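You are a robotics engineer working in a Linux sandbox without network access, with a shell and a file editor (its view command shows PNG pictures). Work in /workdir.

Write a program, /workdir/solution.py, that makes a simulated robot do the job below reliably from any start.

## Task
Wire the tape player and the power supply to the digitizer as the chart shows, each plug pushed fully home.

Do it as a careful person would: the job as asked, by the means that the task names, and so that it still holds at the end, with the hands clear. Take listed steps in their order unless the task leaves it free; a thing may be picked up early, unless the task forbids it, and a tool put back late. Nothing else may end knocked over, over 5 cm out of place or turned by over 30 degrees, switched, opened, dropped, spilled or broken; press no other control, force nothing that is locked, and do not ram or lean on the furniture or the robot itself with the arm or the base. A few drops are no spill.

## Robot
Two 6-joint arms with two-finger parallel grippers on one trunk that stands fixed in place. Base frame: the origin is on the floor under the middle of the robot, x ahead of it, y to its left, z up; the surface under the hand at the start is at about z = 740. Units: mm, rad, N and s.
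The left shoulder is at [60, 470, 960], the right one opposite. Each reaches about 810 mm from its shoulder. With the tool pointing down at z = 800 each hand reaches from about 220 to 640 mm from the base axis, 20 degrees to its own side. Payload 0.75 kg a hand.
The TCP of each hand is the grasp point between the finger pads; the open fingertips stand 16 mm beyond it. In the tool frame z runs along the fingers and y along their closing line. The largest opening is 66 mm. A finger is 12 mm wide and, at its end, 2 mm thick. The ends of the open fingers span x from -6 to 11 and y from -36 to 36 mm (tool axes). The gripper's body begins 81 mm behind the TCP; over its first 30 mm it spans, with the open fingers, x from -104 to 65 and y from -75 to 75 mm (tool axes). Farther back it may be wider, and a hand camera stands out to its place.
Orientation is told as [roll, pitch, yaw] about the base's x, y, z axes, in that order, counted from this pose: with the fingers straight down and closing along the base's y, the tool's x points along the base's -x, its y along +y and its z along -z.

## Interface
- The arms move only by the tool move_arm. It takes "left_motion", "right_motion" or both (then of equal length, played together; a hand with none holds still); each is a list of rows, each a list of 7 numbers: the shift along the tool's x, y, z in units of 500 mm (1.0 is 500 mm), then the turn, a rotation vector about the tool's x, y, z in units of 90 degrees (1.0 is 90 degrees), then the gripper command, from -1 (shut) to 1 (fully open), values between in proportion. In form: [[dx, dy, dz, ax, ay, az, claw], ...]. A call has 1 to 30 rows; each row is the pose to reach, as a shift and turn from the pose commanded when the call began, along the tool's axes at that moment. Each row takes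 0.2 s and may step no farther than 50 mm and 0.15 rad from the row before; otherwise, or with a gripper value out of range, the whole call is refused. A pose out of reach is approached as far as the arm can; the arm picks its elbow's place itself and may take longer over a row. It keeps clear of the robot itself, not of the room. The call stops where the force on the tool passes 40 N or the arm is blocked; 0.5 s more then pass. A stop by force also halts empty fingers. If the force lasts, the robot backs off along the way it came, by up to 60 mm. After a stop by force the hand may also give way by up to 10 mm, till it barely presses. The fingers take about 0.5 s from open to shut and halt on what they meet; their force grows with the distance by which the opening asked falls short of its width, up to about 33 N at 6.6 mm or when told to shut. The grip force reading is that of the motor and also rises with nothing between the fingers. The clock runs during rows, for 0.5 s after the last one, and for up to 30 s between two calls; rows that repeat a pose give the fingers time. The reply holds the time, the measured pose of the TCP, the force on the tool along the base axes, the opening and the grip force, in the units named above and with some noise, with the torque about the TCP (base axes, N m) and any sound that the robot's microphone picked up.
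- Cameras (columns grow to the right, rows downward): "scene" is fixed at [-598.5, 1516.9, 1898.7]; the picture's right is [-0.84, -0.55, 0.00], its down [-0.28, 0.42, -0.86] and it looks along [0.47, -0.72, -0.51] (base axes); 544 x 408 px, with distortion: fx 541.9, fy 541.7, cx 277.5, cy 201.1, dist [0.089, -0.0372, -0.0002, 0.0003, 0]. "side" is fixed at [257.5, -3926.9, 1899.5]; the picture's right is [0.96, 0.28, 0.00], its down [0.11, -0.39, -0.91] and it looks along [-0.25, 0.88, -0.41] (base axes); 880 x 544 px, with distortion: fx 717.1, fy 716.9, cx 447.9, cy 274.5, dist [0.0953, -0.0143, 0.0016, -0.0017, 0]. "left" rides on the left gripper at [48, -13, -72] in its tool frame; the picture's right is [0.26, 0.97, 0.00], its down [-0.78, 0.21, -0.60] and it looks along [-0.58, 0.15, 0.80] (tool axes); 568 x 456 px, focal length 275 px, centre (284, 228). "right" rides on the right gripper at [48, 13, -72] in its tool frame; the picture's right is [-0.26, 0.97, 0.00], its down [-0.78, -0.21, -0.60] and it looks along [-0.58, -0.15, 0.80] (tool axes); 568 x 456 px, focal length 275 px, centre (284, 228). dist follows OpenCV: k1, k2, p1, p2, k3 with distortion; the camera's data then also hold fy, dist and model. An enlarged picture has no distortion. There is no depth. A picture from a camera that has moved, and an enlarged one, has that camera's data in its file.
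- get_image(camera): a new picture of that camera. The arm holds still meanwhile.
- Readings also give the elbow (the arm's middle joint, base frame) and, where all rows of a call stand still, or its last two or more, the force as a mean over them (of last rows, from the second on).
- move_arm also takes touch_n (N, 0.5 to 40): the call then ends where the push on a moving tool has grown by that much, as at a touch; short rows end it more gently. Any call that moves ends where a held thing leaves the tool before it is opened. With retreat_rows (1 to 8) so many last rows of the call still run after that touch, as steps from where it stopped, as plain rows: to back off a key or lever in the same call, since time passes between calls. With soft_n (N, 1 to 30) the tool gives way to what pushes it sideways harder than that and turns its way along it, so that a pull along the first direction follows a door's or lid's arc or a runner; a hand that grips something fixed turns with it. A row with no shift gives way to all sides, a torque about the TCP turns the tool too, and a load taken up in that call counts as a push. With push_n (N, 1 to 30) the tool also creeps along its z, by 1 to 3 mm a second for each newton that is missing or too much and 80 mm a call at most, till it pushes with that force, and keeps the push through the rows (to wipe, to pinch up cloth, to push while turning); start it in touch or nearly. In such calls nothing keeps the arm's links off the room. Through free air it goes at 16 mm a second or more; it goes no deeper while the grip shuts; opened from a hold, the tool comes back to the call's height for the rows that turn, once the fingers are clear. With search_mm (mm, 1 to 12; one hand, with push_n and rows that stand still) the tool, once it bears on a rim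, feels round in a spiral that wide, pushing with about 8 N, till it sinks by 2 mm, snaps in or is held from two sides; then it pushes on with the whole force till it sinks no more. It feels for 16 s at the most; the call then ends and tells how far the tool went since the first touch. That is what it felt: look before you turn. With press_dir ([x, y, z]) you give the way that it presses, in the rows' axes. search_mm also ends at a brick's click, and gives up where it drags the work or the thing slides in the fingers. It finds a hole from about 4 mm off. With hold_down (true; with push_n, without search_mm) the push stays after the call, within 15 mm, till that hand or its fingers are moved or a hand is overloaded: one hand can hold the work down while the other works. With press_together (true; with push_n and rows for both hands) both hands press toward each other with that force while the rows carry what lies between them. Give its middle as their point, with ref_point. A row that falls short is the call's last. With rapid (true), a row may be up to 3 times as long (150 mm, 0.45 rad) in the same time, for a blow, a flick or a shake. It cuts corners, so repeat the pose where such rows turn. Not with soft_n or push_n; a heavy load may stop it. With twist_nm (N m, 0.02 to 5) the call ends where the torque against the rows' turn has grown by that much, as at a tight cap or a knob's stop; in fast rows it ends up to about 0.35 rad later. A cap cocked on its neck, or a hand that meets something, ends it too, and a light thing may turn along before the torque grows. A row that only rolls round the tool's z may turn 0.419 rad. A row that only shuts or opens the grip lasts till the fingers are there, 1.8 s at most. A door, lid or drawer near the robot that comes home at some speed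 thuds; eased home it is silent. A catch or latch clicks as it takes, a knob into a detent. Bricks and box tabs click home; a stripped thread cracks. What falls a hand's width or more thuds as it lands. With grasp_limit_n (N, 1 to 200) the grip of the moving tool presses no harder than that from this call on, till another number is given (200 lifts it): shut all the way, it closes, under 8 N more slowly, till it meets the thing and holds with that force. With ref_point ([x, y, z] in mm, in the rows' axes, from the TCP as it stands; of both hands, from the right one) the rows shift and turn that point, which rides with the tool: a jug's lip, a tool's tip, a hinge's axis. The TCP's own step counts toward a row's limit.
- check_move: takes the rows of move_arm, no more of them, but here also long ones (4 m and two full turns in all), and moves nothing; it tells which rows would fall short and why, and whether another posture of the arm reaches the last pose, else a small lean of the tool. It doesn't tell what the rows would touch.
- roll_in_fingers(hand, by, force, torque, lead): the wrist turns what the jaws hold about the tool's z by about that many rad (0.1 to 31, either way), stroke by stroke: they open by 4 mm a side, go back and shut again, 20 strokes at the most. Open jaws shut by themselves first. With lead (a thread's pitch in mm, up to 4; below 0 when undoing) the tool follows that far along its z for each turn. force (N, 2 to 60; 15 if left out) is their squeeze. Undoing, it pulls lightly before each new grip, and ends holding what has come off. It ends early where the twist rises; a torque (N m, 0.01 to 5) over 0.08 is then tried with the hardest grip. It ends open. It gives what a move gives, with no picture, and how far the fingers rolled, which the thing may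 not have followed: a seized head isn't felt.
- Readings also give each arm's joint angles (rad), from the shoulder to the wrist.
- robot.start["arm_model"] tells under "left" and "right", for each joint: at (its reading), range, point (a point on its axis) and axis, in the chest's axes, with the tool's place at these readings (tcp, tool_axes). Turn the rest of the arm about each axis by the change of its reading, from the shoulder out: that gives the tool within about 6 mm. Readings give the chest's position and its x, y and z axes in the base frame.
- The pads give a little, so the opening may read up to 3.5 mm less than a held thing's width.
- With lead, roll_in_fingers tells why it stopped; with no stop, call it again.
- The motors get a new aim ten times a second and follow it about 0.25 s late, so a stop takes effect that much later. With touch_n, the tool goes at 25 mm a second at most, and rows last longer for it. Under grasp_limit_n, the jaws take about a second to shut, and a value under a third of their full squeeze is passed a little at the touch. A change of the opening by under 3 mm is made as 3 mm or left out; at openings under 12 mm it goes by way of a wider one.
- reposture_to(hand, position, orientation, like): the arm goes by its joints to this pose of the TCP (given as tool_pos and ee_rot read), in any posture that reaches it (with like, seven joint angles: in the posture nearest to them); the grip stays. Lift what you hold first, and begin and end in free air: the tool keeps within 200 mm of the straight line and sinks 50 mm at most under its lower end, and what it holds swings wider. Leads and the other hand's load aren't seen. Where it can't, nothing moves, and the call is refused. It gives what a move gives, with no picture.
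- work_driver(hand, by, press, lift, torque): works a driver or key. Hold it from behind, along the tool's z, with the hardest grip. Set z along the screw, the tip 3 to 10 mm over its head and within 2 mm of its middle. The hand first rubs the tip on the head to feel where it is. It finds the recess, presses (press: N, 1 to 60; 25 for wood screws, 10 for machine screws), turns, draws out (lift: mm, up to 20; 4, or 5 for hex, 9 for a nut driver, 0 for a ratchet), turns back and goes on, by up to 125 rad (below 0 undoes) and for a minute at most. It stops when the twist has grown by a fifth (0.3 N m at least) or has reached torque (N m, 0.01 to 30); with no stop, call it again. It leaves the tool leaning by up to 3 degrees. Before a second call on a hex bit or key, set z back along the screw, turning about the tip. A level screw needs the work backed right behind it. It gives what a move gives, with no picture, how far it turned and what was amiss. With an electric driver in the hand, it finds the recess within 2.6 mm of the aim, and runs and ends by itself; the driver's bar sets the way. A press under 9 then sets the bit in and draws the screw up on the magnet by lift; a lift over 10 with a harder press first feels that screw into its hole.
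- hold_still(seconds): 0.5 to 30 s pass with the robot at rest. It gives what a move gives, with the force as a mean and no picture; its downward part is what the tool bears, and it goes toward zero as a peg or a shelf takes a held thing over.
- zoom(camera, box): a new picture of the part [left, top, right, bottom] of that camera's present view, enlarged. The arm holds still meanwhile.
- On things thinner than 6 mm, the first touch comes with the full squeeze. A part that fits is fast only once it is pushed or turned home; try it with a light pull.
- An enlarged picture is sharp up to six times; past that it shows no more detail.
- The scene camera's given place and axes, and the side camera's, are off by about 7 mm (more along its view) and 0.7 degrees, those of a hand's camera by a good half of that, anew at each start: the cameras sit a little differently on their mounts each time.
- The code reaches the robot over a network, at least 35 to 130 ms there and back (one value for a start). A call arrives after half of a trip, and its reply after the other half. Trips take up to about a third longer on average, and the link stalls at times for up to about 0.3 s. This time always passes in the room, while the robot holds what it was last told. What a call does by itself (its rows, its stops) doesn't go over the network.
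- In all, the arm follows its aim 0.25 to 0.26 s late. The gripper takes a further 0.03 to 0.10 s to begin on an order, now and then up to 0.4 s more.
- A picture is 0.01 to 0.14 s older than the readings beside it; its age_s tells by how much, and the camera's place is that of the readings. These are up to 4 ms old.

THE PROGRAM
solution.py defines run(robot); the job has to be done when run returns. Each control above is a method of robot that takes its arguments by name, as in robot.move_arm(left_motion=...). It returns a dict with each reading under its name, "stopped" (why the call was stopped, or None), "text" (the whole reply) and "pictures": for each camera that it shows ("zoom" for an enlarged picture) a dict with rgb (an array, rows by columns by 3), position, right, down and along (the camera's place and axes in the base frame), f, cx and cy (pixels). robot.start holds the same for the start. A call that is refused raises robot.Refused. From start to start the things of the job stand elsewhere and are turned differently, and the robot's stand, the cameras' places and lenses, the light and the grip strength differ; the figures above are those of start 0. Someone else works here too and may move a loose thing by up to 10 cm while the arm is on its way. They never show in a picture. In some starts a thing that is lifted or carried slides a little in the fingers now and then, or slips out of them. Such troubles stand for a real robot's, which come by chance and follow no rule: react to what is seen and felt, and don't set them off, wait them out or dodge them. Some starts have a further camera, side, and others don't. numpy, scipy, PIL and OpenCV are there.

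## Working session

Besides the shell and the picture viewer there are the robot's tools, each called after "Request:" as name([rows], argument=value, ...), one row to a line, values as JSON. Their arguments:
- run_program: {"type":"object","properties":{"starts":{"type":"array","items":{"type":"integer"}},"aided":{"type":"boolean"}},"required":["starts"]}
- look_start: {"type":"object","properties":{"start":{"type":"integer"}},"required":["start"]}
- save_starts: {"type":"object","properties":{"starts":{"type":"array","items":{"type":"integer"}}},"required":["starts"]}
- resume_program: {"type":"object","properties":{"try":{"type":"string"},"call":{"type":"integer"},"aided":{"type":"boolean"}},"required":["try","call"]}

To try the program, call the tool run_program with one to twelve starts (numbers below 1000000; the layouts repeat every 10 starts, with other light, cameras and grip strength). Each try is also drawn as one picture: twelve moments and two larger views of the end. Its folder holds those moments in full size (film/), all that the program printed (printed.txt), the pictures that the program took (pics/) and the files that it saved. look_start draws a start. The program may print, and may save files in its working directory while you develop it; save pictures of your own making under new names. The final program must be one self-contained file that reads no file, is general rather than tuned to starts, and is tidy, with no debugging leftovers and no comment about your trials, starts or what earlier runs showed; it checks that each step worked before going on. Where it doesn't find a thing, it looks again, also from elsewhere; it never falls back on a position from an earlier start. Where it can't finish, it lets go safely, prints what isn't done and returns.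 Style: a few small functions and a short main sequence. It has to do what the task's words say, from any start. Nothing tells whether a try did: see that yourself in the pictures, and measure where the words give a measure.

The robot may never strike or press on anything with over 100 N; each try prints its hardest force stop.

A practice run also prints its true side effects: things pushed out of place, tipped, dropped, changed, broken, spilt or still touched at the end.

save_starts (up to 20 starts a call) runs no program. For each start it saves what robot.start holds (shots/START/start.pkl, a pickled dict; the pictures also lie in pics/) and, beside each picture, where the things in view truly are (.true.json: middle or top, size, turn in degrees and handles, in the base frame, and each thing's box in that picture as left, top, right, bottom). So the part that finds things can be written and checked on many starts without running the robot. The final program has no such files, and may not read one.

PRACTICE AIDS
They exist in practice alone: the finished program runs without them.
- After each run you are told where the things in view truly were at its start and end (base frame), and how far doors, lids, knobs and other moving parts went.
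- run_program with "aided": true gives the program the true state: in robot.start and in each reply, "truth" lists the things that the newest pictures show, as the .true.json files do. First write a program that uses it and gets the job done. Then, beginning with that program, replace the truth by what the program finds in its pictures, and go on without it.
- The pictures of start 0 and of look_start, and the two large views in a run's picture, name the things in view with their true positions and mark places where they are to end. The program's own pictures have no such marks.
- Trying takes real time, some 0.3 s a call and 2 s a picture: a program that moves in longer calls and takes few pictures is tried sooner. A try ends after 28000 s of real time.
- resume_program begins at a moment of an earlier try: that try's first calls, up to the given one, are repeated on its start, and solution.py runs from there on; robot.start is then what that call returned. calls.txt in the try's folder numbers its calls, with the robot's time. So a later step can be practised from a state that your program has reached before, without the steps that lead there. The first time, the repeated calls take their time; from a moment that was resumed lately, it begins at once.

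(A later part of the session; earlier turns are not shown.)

```bash
cd /workdir && cat src/c_boxes.py src/d_plugs.py
```

```text
# ---------------------------------------------------------------- the boxes

TABLE, JACK_HEIGHT, JACK_RADIUS, PLUG_RADIUS, FEET = 740., 45., 9.2, 6.5, 4.6


def segment(a, b, normals, slack, spacing=6.):
    """Rows of point, direction, the normals of the faces on both sides, and slack."""
    a, b = np.array(a, float), np.array(b, float)
    n = max(2, int(np.linalg.norm(b - a) / spacing))
    return [np.r_[a + (b - a) * (i + .5) / n, unit(b - a), normals[0], normals[1], slack] for i in range(n)]


def block(xs, ys, zs, spacing=np.inf):
    """Points that fill a cuboid, or only its corners."""
    spans = (np.unique(np.linspace(a, b, int((b - a) / spacing) + 2)) for a, b in (xs, ys, zs))
    return np.array(list(itertools.product(*spans)))


class Box:
    """A device. Its frame lies on the table under the middle of its front, x pointing into it."""

    def __init__(self, name, size, jacks, panel=None):
        self.name, self.jacks, self.frame, self.filled = name, jacks, None, set()
        self.width, self.depth, self.height = size
        front, top, left = (-1, 0, 0), (0, 0, 1), (0, 1, 0)
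        x0, x1, y, z = .9, self.depth - .9, self.width / 2 - .7, self.height - .9
        rows = segment((x0, -y, z), (x0, y, z), (front, top), .7, 4)
        rows += segment((x1, -y, z), (x1, y, z), (top, top), .7)
        rows += segment((x0, -y, FEET), (x0, y, FEET), (front, front), 1., 6)
        for s in (-1, 1):
            side = np.multiply(left, s)
            rows += segment((x0, s * y, z), (x1, s * y, z), (side, top), .7)
            rows += segment((x0, s * y, FEET), (x0, s * y, z), (side, front), .7, 4)
        if panel:
            normal, corners = panel
            for a, b in zip(corners, np.roll(corners, 1, axis=0)):
                rows += segment(a + .08 * (b - a), b - .08 * (b - a), (normal, normal), .2, 5)
        for y, a in itertools.product(jacks.values(), np.arange(32) * np.pi / 16):
            rim = (-.15, y + JACK_RADIUS * np.cos(a), JACK_HEIGHT + JACK_RADIUS * np.sin(a))
            rows.append(np.r_[rim, 0, -np.sin(a), np.cos(a), front, front, .12])
        self.edges = np.array(rows)
        self.paint = (("red", block((0, 0), np.add((-4, 4), jacks["red"]), (41, 49))) if "red" in jacks
                      else ("blue", block((10, 130), (-45, 45), (self.height,) * 2, 50)))

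    def outline(self, eye):
        rays = unit(eye - self.edges[:, :3])
        facing = np.maximum((rays * self.edges[:, 6:9]).sum(axis=1), (rays * self.edges[:, 9:12]).sum(axis=1))
        edges = self.edges[facing > .15]
        return edges[:, :3], edges[:, 3:6], edges[:, 12]

    def jack(self, colour):
        return self.frame @ pose((0, self.jacks[colour], JACK_HEIGHT))

    def fit_jack(self, view, colour, guess, play):
        """The fit of the whole box, told as the pose of one jack."""
        origin = np.array([0, self.jacks[colour], JACK_HEIGHT])

        def outline(eye):
            points, tangents, slack = self.outline(eye + origin)
            return points - origin, tangents, slack
        return Fit(view, outline, guess, play, view.f / 45)

    def place_by_jack(self, colour, jack):
        self.frame = upright(jack @ pose((0, -self.jacks[colour], -JACK_HEIGHT)), self.frame[2, 3])

    def body(self, margin=0.):
        half = self.width / 2 + margin
        return carry(self.frame, block((-margin, self.depth + margin), (-half, half), (0, self.height + margin)))

    def plug_bodies(self):
        return [carry(self.jack(colour), block((-42, 0), (-7, 7), (-8, 7))) for colour in self.filled]

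    def distance(self, points):
        """How far these points are outside the box and the plugs in it."""
        local, half = carry(inv(self.frame), points), np.array([self.depth, self.width, self.height]) / 2
        beyond = np.abs(local - half * (1, 0, 1)) - half
        gaps = [np.linalg.norm(np.maximum(beyond, 0), axis=-1) + np.minimum(beyond.max(axis=-1), 0)]
        for colour in self.filled:
            y = self.jacks[colour]
            nearest = np.clip(local, (-40, y, JACK_HEIGHT), (0, y, JACK_HEIGHT))
            gaps.append(np.linalg.norm(local - nearest, axis=-1) - PLUG_RADIUS)
        return np.min(gaps, axis=0)

    def painted(self, view, frame, shifts=np.zeros((1, 3))):
        """How much of the box's own colour shows where it should, for each shift of a frame."""
        paint = np.float32(tints(view.rgb)[self.paint[0]] > .1) - .4 * view.clear
        return sample(paint, view.project(carry(frame, self.paint[1])[:, None] + shifts)).mean(axis=0)

    def likely_frames(self, view):
        """The frames that suit a view best, up to 12 cm and 40 degrees from the present one."""
        dx, dy = (cv2.Sobel(view.lab, cv2.CV_32F, *order) / 4 for order in ((1, 0), (0, 1)))
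        steep = np.array([np.linalg.norm(dx * np.cos(a) + dy * np.sin(a), axis=2) for a in np.arange(8) * np.pi / 8])
        sharp, grow = np.float32((steep > 3) & (steep > .95 * steep.max(axis=0))), np.ones((int(view.f / 40) | 1,) * 2)
        edges = [(cv2.dilate(image, grow) - .4) * view.clear for image in sharp]
        shifts, found = block((-120, 120), (-120, 120), (0, 0), 6), []
        for turn in np.arange(-39, 40, 3) * DEG:
            frame = self.frame @ pose(turn=UP * turn)
            points, tangents, _ = (rows[::3] for rows in self.outline(carry(inv(frame), view.camera()[:3, 3])))
            along = view.project(carry(frame, points + tangents)) - view.project(carry(frame, points))
            bins = np.round(heading(along.T) * 8 / np.pi + 4).astype(int) % 8
            pixels = view.project(carry(frame, points)[:, None] + shifts)
            scores = 15 * self.painted(view, frame, shifts)
            scores += sum(sample(edges[k], pixels[bins == k]).sum(axis=0) for k in set(bins))
            found.append((scores.max(), pose(shifts[scores.argmax()]) @ frame))
        return [frame for _, frame in sorted(found, key=lambda item: -item[0])[:6]]

    def find_in(self, view):
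        """Set the frame by a view, also if the box has been moved. False if it isn't seen."""
        fits = [Fit(view, self.outline, frame, spread((6, 6, 1), (.3, .3, 3)), view.f / 40)
                for frame in [self.frame] + self.likely_frames(view)]
        fit = max(fits, key=lambda fit: fit.count * fit.quality ** 2)
        note("find", self.name, fit.count, fit.quality, self.painted(view, fit.pose())[0], twist(inv(self.frame) @ fit.pose()) / spread(1, 1), fit=fit)
        stayed = np.linalg.norm((fit.pose() - self.frame)[:3, 3]) < 4
        if fit.count < (40 if stayed else 70) or fit.quality < .6 or self.painted(view, fit.pose())[0] < -.15:
            return False
        self.frame = upright(fit.pose(), self.frame[2, 3])
        return True


def make_boxes():
    label = np.array([(0, y, z) for y, z in ((50, 25), (151, 25), (151, 65), (50, 65))])
    display = np.array([(x, y, 75) for x, y in ((73.4, -48), (126.5, -48), (126.5, 48), (73.4, 48))])
    return (Box("tape player", (360, 250, 90), {"red": -30, "white": -75, "yellow": -120}, ((-1, 0, 0), label)),
            Box("digitizer", (240, 140, 75), {"yellow": 75, "white": 30, "red": -15, "black": -80}, (UP, display)),
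            Box("power supply", (110, 140, 75), {"black": 0}))


def find_discs(view, colour, z):
    """Places of the round patches of this colour that have the size of a jack."""
    mask = (cv2.GaussianBlur(tints(view.rgb)[colour], (0, 0), .7) > .17).astype(np.uint8)
    for contour in cv2.findContours(mask, cv2.RETR_EXTERNAL, cv2.CHAIN_APPROX_NONE)[0]:
        if len(contour) < 14:
            continue
        centre, axes, _ = cv2.fitEllipse(contour)
        place = view.on_level(np.array(centre), z)
        expected = 2 * JACK_RADIUS * view.f / carry(inv(view.camera()), place)[2]
        if .55 < max(axes) / expected < 1.6 and cv2.contourArea(contour) > .7 * axes[0] * axes[1]:
            yield place


def spot_by_jacks(view, boxes, table):
    """Fits of the boxes whose red and yellow jacks show in a view; needs no calibration."""
    fits, eye = {}, view.camera()[:3, 3]
    reds, yellows = (list(find_discs(view, colour, table + JACK_HEIGHT)) for colour in ("red", "yellow"))
    for red, yellow, box in itertools.product(reds, yellows, boxes):
        span = box.jacks["red"] - box.jacks["yellow"]
        scale = abs(span) / np.linalg.norm(red - yellow)
        middle, yaw = eye + scale * ((red + yellow) / 2 - eye), heading((red - yellow) / span) - np.pi / 2
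        if not .8 < scale < 1.25 or np.cos(yaw - heading(middle - eye)) < .3:
            continue
        to_frame = pose((0, -box.jacks["white"], -JACK_HEIGHT))
        for swing in np.array([0, -4, 4, -8, 8]) * DEG:
            axis = unit(np.cross(middle - eye, red - yellow))
            guess = pose(middle, axis * swing) @ level((0, 0, 0), yaw) @ to_frame
            fit = Fit(view, box.outline, guess, spread(15, 5), view.f / 35)
            if fit.quality > .55 and fit.count > max(70, fits[box].count if box in fits else 0):
                fits[box] = fit
    return fits


def calibrate(arms, sightings, table):
    """Adjust the arms' calibration, the boxes' frames and the table's height to all sightings."""
    boxes, pivot = list({box: 0 for box, _ in sightings}), pose((400, 0, TABLE))
    play = np.r_[np.tile(ARM_PLAY, 2), 10, .5 * DEG, .5 * DEG, np.tile([300, 300, 3], len(boxes))]
    whiteners = [fit.whitener(spread(.4, .1)) for _, fit in sightings]
    for tolerance in (1e3, 100, 30, 10, 5, 4, 4, 4, 4):
        state = [np.r_[arm.offset, twist(inv(arm.given_mount) @ arm.mount)] for arm in arms]
        state = np.r_[np.ravel(state), table - TABLE, twist(arms[0].stand)[3:5], np.zeros(3 * len(boxes))]
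        H, g, misses = np.diag(play ** -2), -state / play ** 2, []
        for (box, fit), W in zip(sightings, whiteners):
            arm, J = fit.view.arm, np.zeros((6, len(play)))
            a, b = 12 * arms.index(arm), 27 + 3 * boxes.index(box)
            J[:, a:a + 6] = adjoint(inv(arm.mount @ fit.relative)) @ arm.chain(fit.view.q + arm.offset)[2]
            J[:, a + 6:a + 12] = adjoint(inv(fit.relative))
            J[:, 25:27] = adjoint(inv(fit.pose()) @ pivot)[:, 3:5]
            J[2, 24] = J[0, b] = J[1, b + 1] = J[5, b + 2] = -1
            error, J = W @ twist(inv(fit.pose()) @ box.frame), W @ J
            weight = 1 / (1 + error @ error / tolerance ** 2)
            H, g = H + weight * J.T @ J, g + weight * J.T @ error
            misses.append(np.linalg.norm(error))
        step = np.linalg.solve(H, g)
        table += step[24]
        for arm, part in zip(arms, step[:24].reshape(2, 12)):
            arm.offset, arm.mount = arm.offset + part[:6], moved(arm.mount, part[6:])
            arm.stand = pivot @ pose(turn=(*step[25:27], 0)) @ inv(pivot) @ arm.stand
        for box, (x, y, yaw) in zip(boxes, step[27:].reshape(-1, 3)):
            box.frame = box.frame @ level((x, y, table - box.frame[2, 3]), yaw)
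    return table, np.array(misses)


def upright(T, z):
    return level((T[0, 3], T[1, 3], z), heading(T[:3, 0]))


# ---------------------------------------------------------------- the plugs

PLUG_BODY = [(0, 6.47), (-27.5, 6.47), (-28.2, 5.7), (-28.2, 4.15), (-38.2, 2.92), (-38.2, 2), (-46, 2)]
PHONO_PIN, BARREL_PIN = [(14.2, 0), (14.2, .6), (12.2, 1.6), (0, 1.6)], [(9.5, 0), (9.5, 1.2), (8, 2.55), (0, 2.55)]
MIDDLE = np.array([-14., 0, 0])


class Plug:
    """A plug. Its frame lies in the middle of its body's front, with x along the pin."""

    def __init__(self, colour, frame, pin_shows=True):
        self.colour, self.frame, self.crowded, self.covered = colour, frame, False, False
        pin = (BARREL_PIN if colour == "black" else PHONO_PIN) if pin_shows else [(0, 0)]
        self.profile = np.array(pin + PLUG_BODY, float)
        self.pin = self.profile[0, 0]

    def middle(self):
        return carry(self.frame, MIDDLE)

    def outline(self, eye):
        """The silhouette: lines along the cones of the profile, and arcs of its rims."""
        rows, turns = [], np.linspace(0, 2 * np.pi, 36, endpoint=False)
        outward = np.c_[0 * turns, np.cos(turns), np.sin(turns)]
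        sides = unit(np.diff(self.profile[:-2], axis=0))[:, ::-1] * (1, -1)
        for (x, r), (x1, r1), normal in zip(self.profile, self.profile[1:], sides):
            cosine = (r * normal[1] + (x - eye[0]) * normal[0]) / max(normal[1] * np.hypot(*eye[1:]), 1e-6)
            for sign in (-1, 1) if abs(cosine) < 1 and x - x1 > 1.5 else ():
                turn = heading(eye[1:]) + sign * np.arccos(cosine)
                a, b = ((u, v * np.cos(turn), v * np.sin(turn)) for u, v in ((x, r), (x1, r1)))
                rows += [np.r_[row[:6], .25 if x > 0 else .1] for row in segment(a, b, (UP, UP), 0, 1.2)]
        for (x, r), before, after in zip(self.profile[1:], sides, sides[1:]):
            points = r * outward + (x, 0, 0)
            facing = [((eye - points) * (n[1] * outward + (n[0], 0, 0))).sum(axis=1) > 0 for n in (before, after)]
            rim = np.c_[points, np.cross((1, 0, 0), outward), np.full(len(turns), .25 if x > 0 else .1)]
            if before[0] * after[1] > before[1] * after[0]:
                rows += list(rim[facing[0] != facing[1]][::1 if r > 3.3 else 3])
        rows = np.array(rows)
        ray = rows[:, None, :3] + unit(eye - rows[:, :3])[:, None] * np.arange(1, 30, 1.5)[:, None]
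        radius = np.interp(-ray[..., 0], -self.profile[:, 0], self.profile[:, 1], 0, 0)
        rows = rows[(np.hypot(ray[..., 1], ray[..., 2]) > radius - .15).all(axis=1)]
        return rows[:, :3], rows[:, 3:6], rows[:, 6]

    def fit_in(self, view, guess, play, clear=None):
        """The best fit from near a guess; it is tried farther afield only if it is poor."""
        reach, best = 2 * view.f / np.linalg.norm(guess[:3, 3] - view.camera()[:3, 3]), None
        for shift in ((0, 0, 0), (-1, 0, 0), (1, 0, 0), (0, -1, 0), (0, 1, 0), (-2, 0, 0), (2, 0, 0)):
            fit = Fit(view, self.outline, guess @ pose(shift * play[:3]), play, reach, clear)
            best = fit if best is None or fit.count > best.count else best
            if best.quality > .85:
                break
        return best

    def hull(self):
        turns = np.arange(12) * np.pi / 6
        return np.array([(x, r * np.cos(a), r * np.sin(a)) for x, r in self.profile for a in turns])


def patch(xs, ys):
    return np.array([(x, y, 0) for x in xs for y in ys], float)


def ramp(values, low, high):
    return np.clip((values - low) / (high - low), 0, 1)


# Patches round a plug's middle, and how much its colour there counts for or against a plug.
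PLUG_PATTERN = [(patch(range(-11, 13, 3), (-4.5, 4.5)), .7), (patch(range(-36, -15, 2), (0,)), .3),
                (patch(range(-12, 13, 5), (-11, 11)), -.5), (patch(range(-30, -18, 3), (-7, 7)), -.3),
                (patch(range(19, 27, 2), (-5.5, 5.5)), -.3), (patch((32, 36), range(-6, 7, 3)), -.6)]
CABLE_PATTERN = [(patch(range(-12, 13, 3), (0,)), 1), (patch(range(-10, 11, 4), (-6, 6)), -1)]
BESIDE_PLUG = patch(range(-13, 8, 2), (-14, -12, -10, 10, 12, 14))
ON_PLUG = patch(range(-14, 13, 2), (-2, 0, 2))
BESIDE_CABLE = patch(range(-12, 13, 3), (-15, -12, -9, -7, 7, 9, 12, 15))
PLANK_FRONT, PLANK_BOTTOM, PLANK_TOP = 183., 770., 837.


def lead_colours(rgb, valid):
    """How much each pixel of a picture of the table has each lead's colour, from 0 to 1."""
    r, g, b = np.moveaxis(np.log(rgb + np.float32(4)), -1, 0)
    shades, known = np.dstack([g - 3.5, g - r, g - b]), valid[::4, ::4]
    small = np.clip(shades[::4, ::4] * (60, 150, 150) + 128.5, 0, 255).astype(np.uint8)
    small[~known] = np.median(small[known], axis=0) if known.any() else 0
    table = (cv2.resize(np.float32(cv2.medianBlur(small, 15)), rgb.shape[1::-1]) - 128) / np.float32((60, 150, 150))
    light, cyan, yellow = np.moveaxis(shades - table, -1, 0)
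    grey = ramp(cyan - yellow, .04, .13)
    colours = {"black": np.maximum(grey * ramp(-light, 0, .25), ramp(np.minimum(cyan, yellow) - light, .8, 1.2)),
               "yellow": ramp(yellow, .15, .5) * ramp(cyan, -.4, -.2),
               "white": grey * ramp(light, -.25, -.05),
               "red": ramp(-cyan, .2, .5)}
    return {colour: amount * valid for colour, amount in colours.items()}


class Plan:
    """A view of the table redrawn as seen from above, one pixel a mm, sorted by the leads' colours."""

    def __init__(self, view, table, boxes):
        self.view, self.height = view, table + PLUG_RADIUS
        eye = view.camera()[:3, 3]
        above = eye[2] - self.height
        corners = view.on_level(view.size * np.array([(0, 0), (0, 1), (1, 0), (1, 1)]), self.height)[:, :2]
        self.origin, end = np.clip([corners.min(axis=0), corners.max(axis=0)], eye[:2] - 450, eye[:2] + 450)
        x, y = np.meshgrid(*map(np.arange, self.origin, end + 8))
        self.points = np.dstack([x, y, 0 * x + self.height])
        pixels = view.project(self.points)
        hidden = view.cover([solid for box in boxes for solid in [box.body(1)] + box.plug_bodies()])
        self.valid = sample(view.clear * (1 - hidden), pixels, cv2.INTER_NEAREST) > 0
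        self.valid &= np.linalg.norm(self.points - eye, axis=2) < 1.8 * above
        for z in (PLANK_BOTTOM, PLANK_TOP):
            self.valid &= x + (eye[0] - x) * (z - self.height) / above > PLANK_FRONT
        self.rgb = sample(cv2.GaussianBlur(view.rgb, (0, 0), .3 + view.f / above / 3), pixels)
        self.colours = lead_colours(self.rgb, self.valid)
        self.clutter = np.max(list(self.colours.values()), axis=0)

    def at(self, image, points):
        """The mean of an image over each of these sets of points."""
        pixels = points.reshape(-1, points.shape[-2], 3)[..., :2] - self.origin
        return sample(np.asarray(image, np.float32), pixels).mean(axis=1)

    def sees(self, places, margin):
        return self.at(self.valid, places[:, None] + patch(*[(-margin, 0, margin)] * 2)) > .99

    def match(self, colour, pattern, places, yaws):
        """How well a pattern fits at each of these headings and places, up to 1."""
        scores = 0
        for points, weight in pattern:
            image = np.where(self.valid, self.colours[colour], weight < 0) - np.float32(weight < 0)
            means = [self.at(image, places[:, None] + carry(level((0, 0, 0), yaw), points)) for yaw in yaws]
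            scores = scores + weight * (np.array(means) + (weight < 0))
        return scores

    def guesses(self, colour):
        """Frames where the patches of this colour have the shape of a plug, and how well."""
        thick = cv2.blur(self.colours[colour], (9, 9)) > .6
        count, labels = cv2.connectedComponents(thick.astype(np.uint8))
        yaws = np.arange(0, 360, 6) * DEG
        for places in (self.points[labels == i] for i in range(1, count)):
            scores = self.match(colour, PLUG_PATTERN, places, yaws) if 25 < len(places) < 2500 else np.zeros(1)
            if scores.max() > .55:
                k = scores.max(axis=1).argmax()
                yield level(places[scores[k] > scores.max() - .03].mean(axis=0), yaws[k]) @ pose(-MIDDLE), scores.max()

    def plugs(self, colour, known=()):
        """The plugs of this colour that lie in view; the known ones are also sought by their edges alone."""
        found = []
        for frame, score in [*self.guesses(colour), *((plug.frame, .6) for plug in known)]:
            plug = Plug(colour, frame)
            if any(np.linalg.norm(plug.middle() - other.middle()) < 14 for other in found):
                continue
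            fit = plug.fit_in(self.view, frame, spread((3, 2, 2), (1, 4, 6)))
            if fit.count > 35 and fit.quality > max(.55, 1.35 - score):
                middle = carry(fit.pose(), MIDDLE)
                if middle[2] < self.height + 3:
                    middle = self.view.on_level(self.view.project(middle), self.height)
                around = level(middle, heading(fit.pose()[:3, 0]))
                plug.frame = around @ pose(-MIDDLE)
                plug.crowded = self.at(self.clutter > .7, carry(around, BESIDE_PLUG))[0] > .04
                plug.covered = plug.crowded and self.at(self.colours[colour] < .4, carry(around, ON_PLUG))[0] > .08
                found.append(plug)
        return found

    def cables(self, colour):
        """Frames on this colour's cable, x along it, where it lies free enough to be pinched."""
        places, yaws, found = self.points[self.colours[colour] > .7][::2], np.arange(0, 180, 6) * DEG, []
        if 0 < len(places) < 20000:
            scores = self.match(colour, CABLE_PATTERN, places, yaws)
            for j in np.argsort(-scores.max(axis=0))[:(scores.max(axis=0) > .8).sum()]:
                if all(np.linalg.norm(places[j] - other[:3, 3]) > 12 for other in found):
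                    found.append(level(places[j], yaws[scores[:, j].argmax()]))
        found = [frame for frame in found if self.at(self.clutter > .7, carry(frame, BESIDE_CABLE))[0] < .03]
        for frame in found:
            frame[:2, 3] = self.view.on_level(self.view.project(frame[:3, 3]), self.height - PLUG_RADIUS + 2)[:2]
        return found
```

```bash
cd /workdir && cat src/b_vision.py; cat dev/hook.py dev/resume.py dev/build.sh
```

```text
# ---------------------------------------------------------------- pictures

# Sections of a finger in the tool frame: z, least and most x, least and most y outward from its pad.
FINGER = [(15, -2, 8.3, .5, 2), (-30, -18, 15, 4.7, 25), (-42, -23, 21, 5.7, 36), (-62, -30, 24, 7, 40)]
FINGER_PIECES = np.array([[(x, y, z) for z, *sides in pair for x in sides[:2] for y in sides[2:]]
                          for pair in zip(FINGER, FINGER[1:])])


class View:
    """A picture of a hand camera with the joint readings at which it was taken."""

    def __init__(self, arm, picture):
        self.arm, self.rgb, self.f = arm, picture["rgb"], picture["f"]
        self.centre = np.array([picture["cx"], picture["cy"]]) - .5
        self.size = np.array(self.rgb.shape[1::-1])
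        self.width = float(arm.read("grip_width"))
        self.q = arm.joint_readings()
        q = arm.solve(arm.stand @ camera_reading(picture) @ inv(arm.given_mount), self.q)
        if q is not None and np.abs(q - self.q).max() > .004:
            self.q = q
        lab = cv2.cvtColor(self.rgb.astype(np.float32) / 255, cv2.COLOR_RGB2Lab)
        self.lab = cv2.GaussianBlur(lab, (0, 0), .8)
        self.clear = self.finger_free((-1, 1), 1.5)

    def tool(self):
        return self.arm.tool_at(self.q + self.arm.offset)

    def camera(self):
        return self.tool() @ self.arm.mount

    def pixels(self, points):
        """Pixels of points that are given in the camera's frame."""
        return np.clip(self.centre + self.f * points[..., :2] / np.maximum(points[..., 2:], 1.), -2e4, 2e4)

    def project(self, points):
        return self.pixels(carry(inv(self.camera()), points))

    def on_level(self, pixels, z):
        """Where the rays through these pixels meet the height z."""
        camera = self.camera()
        rays = np.insert((pixels - self.centre) / self.f, 2, 1, axis=-1) @ camera[:3, :3].T
        return camera[:3, 3] + rays * (camera[2, 3] - z) / np.maximum(-rays[..., 2:], 1e-3)

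    def cover(self, solids):
        """Mask of what these convex solids hide."""
        mask = np.zeros(self.rgb.shape[:2], np.uint8)
        for points in solids:
            cv2.fillConvexPoly(mask, cv2.convexHull(self.project(points).astype(np.int32)), 1)
        return mask

    def finger_free(self, sides, margin):
        """Mask of what shows past the fingers on these sides, with a margin in mm."""
        fingers = [carry(self.tool(), (piece + (0, self.width / 2, 0)) * (1, side, 1))
                   for piece in FINGER_PIECES for side in sides]
        distance = cv2.distanceTransform(1 - self.cover(fingers), cv2.DIST_L2, 3)
        return (distance > margin * self.f / 90).astype(np.uint8)

    def hide(self, solids):
        """Leave out what lies behind these solids."""
        self.clear = self.clear * (1 - cv2.dilate(self.cover(solids), np.ones((5, 5))))
        return self


def sample(image, pixels, how=cv2.INTER_LINEAR):
    """Values of an image at these pixels; zero outside of it."""
    grid = pixels.reshape(len(pixels), -1, 2).astype(np.float32)
    return cv2.remap(image, grid, None, how).reshape(pixels.shape[:-1] + image.shape[2:])


def find_edges(view, pixels, normals, reach):
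    """For each pixel, how far along its normal the best edge lies, and how steep that is."""
    steps = np.arange(-np.ceil(reach) - 1, np.ceil(reach) + 1.1, .5)
    beside = np.array([-1.2, 0, 1.2])[:, None] * (normals[:, None, ::-1] * (1, -1))
    grid = (pixels[:, None] + steps[:, None] * normals[:, None])[:, :, None] + beside[:, None]
    profile = sample(view.lab, np.clip(grid, 0, view.size - 1)).mean(axis=2)
    slope = np.linalg.norm(profile[:, 2:] - profile[:, :-2], axis=2)
    peak = (slope[:, 1:-1] >= slope[:, :-2]) & (slope[:, 1:-1] >= slope[:, 2:])
    k = np.argmax(np.sqrt(slope[:, 1:-1]) * peak * np.exp(-(steps[2:-2] / reach) ** 2), axis=1)
    left, top, right = (slope[np.arange(len(k)), k + i] for i in range(3))
    fine = np.clip(.25 * (right - left) / np.maximum(2 * top - left - right, 1e-6), -.25, .25)
    return steps[k + 2] + fine, top * peak.any(axis=1)


class Fit:
    """The pose of a thing in a view, from the edges of its outline.

    outline(eye) gives the edge points that show from there, with their directions and how
    true each is (mm). The pose stays near the guess by the standard deviations in play.
    """

    def __init__(self, view, outline, guess, play, reach, clear=None):
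        clear = view.clear if clear is None else clear
        first = inv(view.camera()) @ guess
        self.view, self.relative = view, first
        self.info, self.count, self.quality = np.zeros((6, 6)), 0, 0.
        blur = max(1., view.f / 500)
        for width in np.geomspace(max(reach, 2 * blur), 2 * blur, 7).tolist() + [2 * blur] * 2:
            points, tangents, slack = outline(inv(self.relative)[:3, 3])
            seen = carry(self.relative, points)
            keep = (seen[:, 2] > 30) & (np.abs(view.pixels(seen) - view.size / 2) < view.size / 2 - 4).all(axis=1)
            if keep.sum() > 5:
                keep &= sample(clear, view.pixels(seen), cv2.INTER_NEAREST) > 0
            if keep.sum() <= 5:
                self.info, self.count, self.quality = np.zeros((6, 6)), 0, 0.
                return
            points, tangents, slack, seen = points[keep], tangents[keep], slack[keep], seen[keep]
            pixels, scale = view.pixels(seen), view.f / seen[:, 2]
            along = unit(view.pixels(carry(self.relative, points + .1 * tangents)) - pixels)
            normals = along[:, ::-1] * (1, -1)
            offset, steep = find_edges(view, pixels, normals, width)
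            push = np.c_[normals, -(normals * seen[:, :2]).sum(axis=1) / seen[:, 2]] * scale[:, None]
            push = push @ self.relative[:3, :3]
            J = np.hstack([push, np.cross(points, push)])
            noise = np.hypot(.4 * blur, slack * scale)
            step, tolerance = np.zeros(6), np.maximum(noise, width / 4)
            pull = twist(inv(self.relative) @ first) / play ** 2
            for _ in range(4):
                miss = (offset - J @ step) / tolerance
                weight = np.clip(steep - 1, 0, 3) / 3 / (1 + miss ** 2) ** 2 / noise ** 2
                self.info = J.T @ (J * weight[:, None])
                step = np.linalg.solve(self.info + np.diag(play ** -2.), J.T @ (weight * offset) + pull)
            self.relative = moved(self.relative, step)
            self.good = (np.abs(offset - J @ step) < 1.6 * noise) & (steep > 1.5)
            self.points, self.count, self.quality = points, int(self.good.sum()), self.good.mean()

    def pose(self):
        return self.view.camera() @ self.relative

    def whitener(self, floor):
        """W such that W @ twist is the error in standard deviations, with at least this floor."""
        info = self.info - self.info @ np.linalg.solve(self.info + np.diag(floor ** -2.), self.info)
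        values, vectors = np.linalg.eigh(info * np.outer(floor, floor))
        return np.sqrt(np.maximum(values, 0))[:, None] * vectors.T / floor


def tints(rgb):
    """How red, yellow and blue each pixel is, whatever its brightness."""
    r, g, b = np.moveaxis(rgb.astype(np.float32), -1, 0)
    total = r + g + b + 30
    return {"red": (r - np.maximum(g, b)) / total, "yellow": (np.minimum(r, g) - b) / total,
            "blue": (b - r) / total}


# ======== development hooks
import pickle as _pickle, traceback as _tb, zlib as _zlib, time as _time
np.set_printoptions(precision=1, suppress=True, linewidth=220, legacy="1.25")
_LOG, _FITS, _NOTES, _CELLS = [], [], [], []


def note(*a, fit=None, quiet=False):
    def f(x):
        if isinstance(x, (float, np.floating)): return round(float(x), 2)
        if isinstance(x, (list, tuple)): return type(x)(f(y) for y in x)
        return x
    if fit is not None and fit.count: _FITS.append((len(_LOG) - 1, fit.relative, fit.points, fit.good))
    if not quiet: _NOTES.append(" ".join([f"[{len(_LOG) - 1}]"] + [" ".join(str(f(x)).replace("array", "").split()) for x in a]))


class _Spy:
    def __init__(self, robot):
        self._r, self.start, self.Refused = robot, robot.start, robot.Refused
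        _LOG.append(("start", {}, robot.start))

    def __getattr__(self, name):
        def call(**k):
            o = getattr(self._r, name)(**k)
            c = _CELLS[-1] if _CELLS else None
            kept = dict(o, pictures={n: dict(p, rgb=cv2.imencode(".jpg", p["rgb"][..., ::-1], [cv2.IMWRITE_JPEG_QUALITY, 97, cv2.IMWRITE_JPEG_SAMPLING_FACTOR, cv2.IMWRITE_JPEG_SAMPLING_FACTOR_444])[1]) for n, p in (o.get("pictures") or {}).items()})
            _LOG.append((name, k, kept, c and dict(arms=[(a.offset.copy(), a.mount.copy(), a.aim.copy()) for a in c.arms], sag=[a.sag.copy() for a in c.arms], table=c.table, stand=c.arms[0].stand.copy(), boxes=[None if b.frame is None else b.frame.copy() for b in c.boxes], filled=[set(b.filled) for b in c.boxes], plugs=[(p.colour, p.frame, (p.crowded, p.covered)) for p in c.plugs])))
            if o.get("stopped") or o.get("sound"): note("!!", name, o.get("stopped"), o.get("sound"))
            return o
        return call


_cell_init = Cell.__init__
def _init(self, robot):
    _cell_init(self, robot); _CELLS.append(self)
Cell.__init__ = _init
_run = run


def run(robot):
    try:
        _run(_Spy(robot))
    except Exception:
        _NOTES.append(_tb.format_exc()); raise
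    finally:
        _pickle.dump(_LOG, open("log.pkl", "wb")); _pickle.dump(_FITS, open("fits.pkl", "wb"))
        open("notes.txt", "w").write("\n".join(_NOTES) + f"\ncpu {_time.process_time():.0f} s, {sum(e[0] in ('zoom', 'get_image') for e in _LOG)} pictures\n")
"resume.py RUN i exp.py : solution.py that restores the state at call i (a picture) and runs experiment(cell, arm, held)"
import sys,pickle,base64,glob,zlib,os
D,i,exp=f'/workdir/runs/{sys.argv[1]}',int(sys.argv[2]),sys.argv[3]
log=pickle.load(open(D+'/log.pkl','rb')); fits=[f for f in pickle.load(open(D+'/fits.pkl','rb')) if f[0]==i]
start={k:v for k,v in log[0][2].items() if k not in('truth','text')}
start['pictures']={n:{k:v for k,v in p.items() if k!='rgb'} for n,p in start['pictures'].items()}
last={k:v for k,v in [e[2] for e in log[:i+1] if 'left_tool_pos' in e[2]][-1].items() if k not in('truth','pictures')}
rows={s:[e[1][s+'_motion'][-1][6] for e in log[:i+1] if s+'_motion' in e[1]] for s in('left','right')}
st=dict(log[i][3],start=start,last=last,side=log[i][1].get('camera'),rel=fits[0][1] if fits else None,open=[(r[-1]+1)*33 if r else 66 for r in rows.values()])
blob=base64.b64encode(zlib.compress(pickle.dumps(st))).decode()
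open('/workdir/tmp/exp_build.py','w').write(open(exp).read()+f'''

def run(robot):
    import pickle, base64, zlib
    st = pickle.loads(zlib.decompress(base64.b64decode("{blob}")))
    robot.start = st["start"]; _LOG[0] = ("start", {{}}, st["start"])
    cell = Cell(robot)
    for k, (a, (o, m, aim), w) in enumerate(zip(cell.arms, st["arms"], st["open"])):
        a.offset, a.mount, a.stand, a.aim, a.reply, a.opening = o, m, st["stand"], aim, st["last"], round(w)
        if "sag" in st: a.sag = st["sag"][k]
    for b, f, fl in zip(cell.boxes, st["boxes"], st["filled"]): b.frame, b.filled = f, set(fl)
    cell.table = st["table"]
    for c, f, cr in st["plugs"]: cell.plugs.append(Plug(c, f)); cell.plugs[-1].crowded, cell.plugs[-1].covered = cr
    arm = cell.arms[st["side"] == "right"]
    experiment(cell, arm, None if st["rel"] is None else arm.mount @ st["rel"])
''')
os.system('/workdir/dev/build.sh /workdir/tmp/exp_build.py')
#!/bin/bash
# build.sh [experiment file]  -> solution.py with development hooks
cd /workdir; cat src/*.py $1 dev/hook.py > solution.py; python3 -m py_compile solution.py && wc -l solution.py; date
```

```bash
cd /workdir && cat tmp/e1.py; echo -----; cat tmp/e2.py; echo -----; cat tmp/t11.py; echo ----; cat dev/nn.py dev/trace.py; ls runs
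```

```text
def shove(arm, target, way_along, force, rows=3):
    q = arm.solve(target, arm.joints())
    T, _, J = arm.chain(q)
    rates = np.linalg.solve(J, np.r_[way_along @ T[:3, :3], 0, 0, 0])
    middle, band = arm.friction(q)
    goal = q + middle + np.clip(rates / .0005, -1, 1) * band + (force @ T[:3, :3]) @ J[:3] / STIFFNESS
    return arm.send(list(np.linspace(arm.aim + arm.offset, goal, rows + 1)[1:]) + [goal] * 2)


def true_tilt(arm, plug):
    tr = [t for t in arm.reply.get("truth", []) if t["name"] == plug.colour + " plug"]
    return 90 - min(tr, key=lambda t: np.linalg.norm(t["centre"] - arm.tool()[:3, 3]))["tilt"] if tr else None


def trial(arm, plug, held, box, roll):
    jack, tip, grip = box.jack(plug.colour), np.array([plug.pin, 0, 0]), np.array([-17., 0, 0])
    def tool_for(depth):
        return rolled(jack @ pose((depth - plug.pin, 0, 0)), roll) @ inv(held)
    for _ in range(5):
        held, jack = see_tip(arm, plug, held, box, [jack])
        box.place_by_jack(plug.colour, jack)
        depth, *offset = carry(inv(jack) @ arm.tool() @ held, tip)
        if -5.5 < depth < -1.3 and np.linalg.norm(offset) < 1.1: break
        arm.settle(tool_for(-3.3), carry(held, tip), .7, 5)
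    force, side, line = 1., np.zeros(3), ""
    for k in range(16):
        before = depth
        at_detent = depth > plug.pin - 6
        goal = depth + .7 if at_detent else min(max(depth + 3, 3), plug.pin - 4.5)
        shove(arm, tool_for(goal), jack[:3, 0], jack[:3, :3] @ (side + (force, 0, 0)))
        x, y, z = carry(inv(jack) @ arm.tool() @ held, grip)
        depth = x + 17 + plug.pin
        line += f" F{force:.0f}:{depth:.1f}({y:.1f},{z:.1f}|{true_tilt(arm, plug)}|{arm.read('force') @ jack[:3, 0]:.0f})"
        side = side - .8 * np.array([0, y, z])
        if depth > plug.pin - 1: break
        if depth > plug.pin - 6: force = max(force + 2, 7)
        elif depth < before + 1: force += 1.5
    carried = [level(carry(arm.tool() @ held, tip * (1 - x / plug.pin)), heading(jack[:3, 0])) for x in (plug.pin - 3.5, plug.pin)]
    held, new = see_tip(arm, plug, held, box, [jack] + carried)
    note("TRIAL", line, "END", carry(inv(new) @ arm.tool() @ held, tip), "slid", (inv(jack) @ new)[0, 3])
    jack = new; box.place_by_jack(plug.colour, jack); line = ""
    depth = carry(inv(jack) @ arm.tool() @ held, tip)[0]
    for force in (4, 8, 11, 14, 17, 20):
        shove(arm, tool_for(depth - .7), -jack[:3, 0], -force * jack[:3, 0])
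        depth = carry(inv(jack) @ arm.tool() @ held, tip)[0]; line += f" F{force}:{depth:.1f}"
        if depth < plug.pin - 6: break
    note("OUT", line)
    arm.glide(tool_for(depth - 3), stride=4); arm.glide(tool_for(-14), stride=4)
    return look_in_hand(arm, plug, held)


def experiment(cell, arm, held):
    box, plug, roll = cell.boxes[BOX], Plug(COLOUR, None), ROLL * DEG
    held = look_in_hand(arm, plug, held)
    for k in range(6):
        held = trial(arm, plug, held, box, roll)
        box.find_in(arm.look_at(box.jack(plug.colour)[:3, 3], 1.2).hide([carry(arm.tool() @ held, plug.hull())]))
-----

def lead(arm, target, way_along, force):
    q = arm.solve(target, arm.joints())
    T, _, J = arm.chain(q)
    rates = np.linalg.solve(J, np.r_[way_along @ T[:3, :3], 0, 0, 0])
    middle, band = arm.friction(q)
    goal = q + middle + np.clip(rates / .0005, -1, 1) * band + (force @ T[:3, :3]) @ J[:3] / STIFFNESS
    return goal


def shove(arm, target, way_along, force, rows=3):
    goal = lead(arm, target, way_along, force)
    return arm.send(list(np.linspace(arm.aim + arm.offset, goal, rows + 1)[1:]) + [goal] * 2)


def true_tilt(arm, plug):
    tr = [t for t in arm.reply.get("truth", []) if t["name"] == plug.colour + " plug"]
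    return 90 - min(tr, key=lambda t: np.linalg.norm(t["centre"] - arm.tool()[:3, 3]))["tilt"] if tr else None


def trial(arm, plug, held, box, roll, amps, down):
    jack, tip, grip = box.jack(plug.colour), np.array([plug.pin, 0, 0]), np.array([-17., 0, 0])
    def tool_for(depth):
        return rolled(jack @ pose((depth - plug.pin, 0, 0)), roll) @ inv(held)
    for _ in range(5):
        held, jack = see_tip(arm, plug, held, box, [jack])
        box.place_by_jack(plug.colour, jack)
        depth, *offset = carry(inv(jack) @ arm.tool() @ held, tip)
        if -5.5 < depth < -1.3 and np.linalg.norm(offset) < 1.1: break
        arm.settle(tool_for(-3.3), carry(held, tip), .7, 5)
    line = ""
    def status():
        x, y, z = carry(inv(jack) @ arm.tool() @ held, grip)
        return x + 17 + plug.pin, f" {x + 17 + plug.pin:.1f}({y:.1f},{z:.1f}|{true_tilt(arm, plug)})"
    for goal, force in ((3, 1), (plug.pin - 5, 3)):
        shove(arm, tool_for(goal), jack[:3, 0], jack[:3, 0] * force)
        depth, text = status(); line += text
    for force in amps:
        a, b = (lead(arm, tool_for(d), jack[:3, 0], jack[:3, :3] @ f) for d, f in ((depth, (3, 0, -down / 2)), (depth + 1, (force, 0, -down))))
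        c = lead(arm, tool_for(depth + 4), jack[:3, 0], jack[:3, :3] @ (0, 0, 0))
        arm.send([a, a, b, c, c, c], rapid=True)
        depth, text = status(); line += f" A{force}:" + text
        carried = [level(carry(arm.tool() @ held, tip * (1 - x / plug.pin)), heading(jack[:3, 0])) for x in (plug.pin - 5, plug.pin)]
        held, new = see_tip(arm, plug, held, box, [jack] + carried)
        depth = carry(inv(new) @ arm.tool() @ held, tip)[0]
        line += f" => {depth:.1f} slid {(inv(jack) @ new)[0, 3]:.1f};"
        jack = new; box.place_by_jack(plug.colour, jack)
        if depth > plug.pin - 1.5: break
    note("TRIAL down", down, line); line = ""
    depth = carry(inv(jack) @ arm.tool() @ held, tip)[0]
    for force in (4, 8, 11, 14, 17, 20):
        shove(arm, tool_for(depth - .7), -jack[:3, 0], -force * jack[:3, 0])
        depth = carry(inv(jack) @ arm.tool() @ held, tip)[0]; line += f" F{force}:{depth:.1f}"
        if depth < plug.pin - 6: break
    note("OUT", line)
    arm.glide(tool_for(depth - 3), stride=4); arm.glide(tool_for(-14), stride=4)
    return look_in_hand(arm, plug, held)


def experiment(cell, arm, held):
    box, plug, roll = cell.boxes[BOX], Plug(COLOUR, None), ROLL * DEG
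    held = look_in_hand(arm, plug, held)
    for amps, down in PLAN:
        held = trial(arm, plug, held, box, roll, amps, down)
        box.find_in(arm.look_at(box.jack(plug.colour)[:3, 3], 1.2).hide([carry(arm.tool() @ held, plug.hull())]))
-----
exec(open('/workdir/dev/off.py').read())
from scipy.spatial.distance import cdist
L=pickle.load(open('/workdir/tmp/layouts.pkl','rb'))
log=pickle.load(open('/workdir/runs/008_start0/log.pkl','rb'))
def parts(arm,q,opening):
    T,joints,_=arm.chain(q)
    fingers=np.vstack([(FINGER_POINTS+(0,opening/2,0))*(1,side,1) for side in (-1,1)])
    links=np.vstack([np.linspace(joints[1],joints[2],6)[2:],np.linspace(joints[2],joints[4],7)[1:]])
    hand_=carry(T,np.vstack([fingers[::2],GRIPPER]))
    return np.vstack([hand_,links]),np.r_[np.zeros(len(hand_)),np.full(len(links),45)]
def apart(A,B): return (cdist(A[0],B[0])-A[1][:,None]-B[1]).min()
print(len(GRIPPER),len(FINGER_POINTS))
for s,T in L.items():
    cell=Cell(types.SimpleNamespace(start=log[0][2]))
    for b in cell.boxes:
        t=[t for t in T if t['name']==b.name][0]; b.frame=level((*t['centre'][:2],740),(t['yaw']+90)*DEG)@pose((-b.depth/2,0,0))
    out=''
    for box,colour in [(cell.digitizer,c) for c in cell.digitizer.jacks]+[(cell.supply,'black')]:
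        ways=ways_to_insert(cell,box,colour); out+=f' | {box.name[0]}{colour[0]}'
        for arm in cell.arms:
            w=cheapest((w[0]+3*abs(p-PITCHES[0]),p,w) for (a,p),w in ways.items() if a is arm)
            if not w or w[0]>5: continue
            A=parts(arm,w[2][2],12); helper=cell.arms[arm is cell.arms[0]]; opts=[]
            for x,y in itertools.product((25,55),np.linspace(-box.width/2+18,box.width/2-18,5)):
                p=carry(box.frame,np.array([x,y,box.height+8.]))
                for turn,pitch,spin in itertools.product((0,-30,30),(20,35,50,65),(0,-60,60)):
                    q=helper.solve(hand(p,heading(p-helper.shoulder)+turn*DEG,pitch*DEG)@pose((0,0,-16),UP*spin*DEG))
                    c=cell.strain(helper,q,0,0)
                    if c<6:
                        d=apart(A,parts(helper,q,0))
                        if d>35: opts.append((c+abs(y-box.jacks[colour])/60+2*max(0,1-(d-35)/40)+abs(turn)/60+abs(spin)/120,x,y,turn,pitch,spin,d))
            o=cheapest(opts); out+=f' {arm.side[0]}:'+('none' if not o else '%.1f(%d,%d t%d p%d s%d d%d)'%o)
    print(s,out,flush=True)
----
"compact notes: nn.py RUNDIR [from [to]]"
import sys,re
L=open(sys.argv[1]+'/notes.txt').read().split('\n'); a=int(sys.argv[2]) if len(sys.argv)>2 else 0; b=int(sys.argv[3]) if len(sys.argv)>3 else 1e9
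out=[];cur=''
for l in L:
    m=re.match(r'\[(\d+)\] (\S+)(.*)',l)
    if not m: out.append(cur); cur=l[:150]; continue
    i,k,r=int(m[1]),m[2],m[3]
    if not a<=i<=b or k in('saw','STEP'): continue
    num=lambda s:[float(x) for x in re.findall(r'-?\d+\.?\d*(?:e-?\d+)?',s)]
    if k=='tip':
        v=num(r); cur+=f' {v[0]:.1f}'+(f'({v[1]:.0f},{v[2]:.0f})' if max(abs(v[1]),abs(v[2]))>1.3 and v[0]>-6 else '')+(f'<{v[5]:.0f}>' if abs(v[5])>1.6 else '')
    elif k=='push': cur+=f' p{r.strip()}:'
    elif k=='roll': cur+=f' roll{num(r)[0]:.0f}'
    elif k=='find':
        v=num(r); cur+=' find'+(f'({v[0]:.0f},{v[1]},{v[2]},d={v[3]:.0f},{v[4]:.0f})' if v[1]<.7 or max(abs(v[3]),abs(v[4]))>3 else '')
    elif k=='gap': v=num(r); cur+=f' gap[{r.split()[0][:3]} {re.search("red|white|yellow|black",r)[0][0]}]{-v[4]:.1f}'+(f'q{v[3]}' if v[3]<.7 else '')
    elif k in('JOB','PULL','calibration'): out.append(cur); cur=f'[{i}] {k} '+re.sub(r'(\d)\.\d*',r'\1',r.replace('746.7','')).strip()
    else: cur+=f' |[{i}] {k}{r[:70]}|'
out.append(cur); print('\n'.join(o for o in out if o))
"trace.py RUN from to box colour : hand position in the jack frame, command lead and force"
exec(open('/workdir/dev/off.py').read())
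np.set_printoptions(precision=1,suppress=True,linewidth=200)
D,a,b,bx,col=sys.argv[1:6]; log=pickle.load(open(D+'/log.pkl','rb')); J=None
for i in range(int(a),int(b)):
    if log[i][0]!='zoom' or log[i-1][0]!='move_arm': continue
    cell,v=at(D,i,log); arm=v.arm; box=cell.boxes[int(bx)]
    if J is None: J=box.jack(col)
    q=arm.joints(); T=arm.tool(); lead=(arm.aim+arm.offset-q)*1000; mid,band=arm.friction(q)
    tr=[t for t in log[i-1][2].get('truth',[]) if t['name']==col+' plug']; t=min(tr,key=lambda t:np.linalg.norm(t['centre']-T[:3,3])) if tr else None
    print(i,'tcp',carry(inv(J),T[:3,3]),'cmd',carry(inv(J),arm.tool_at(arm.aim+arm.offset-mid)[:3,3]),'lead-mid',lead-mid*1000,'F',arm.read('force')@J[:3,:3],t and (t['centre'],t['tilt']))
print('band',band*1000,'dq/dx',np.linalg.solve(arm.chain(q)[2],np.r_[J[:3,0]@T[:3,:3],0,0,0])*1000,'q',q)
Jt=arm.chain(q)[2]; R=J[:3,:3].T@T[:3,:3]; C=R@Jt[:3]@np.diag(1/STIFFNESS)@Jt[:3].T@R.T; print('K',np.linalg.inv(C).round(2).tolist())
002_start0
003_start0
004_start0
005_start0
006_start0
007_start0
008_start0
008_start1
008_start2
008_start3
008_start4
008_start5
008_start6
008_start7
008_start8
008_start9
009_start0
009_start3
010_start17
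010_start3
011_start0
012_start0
013_start0
013_start3
013_start9
014_start0
014_start1
014_start3
014_start7
014_start9
015_start1
016_start1
```

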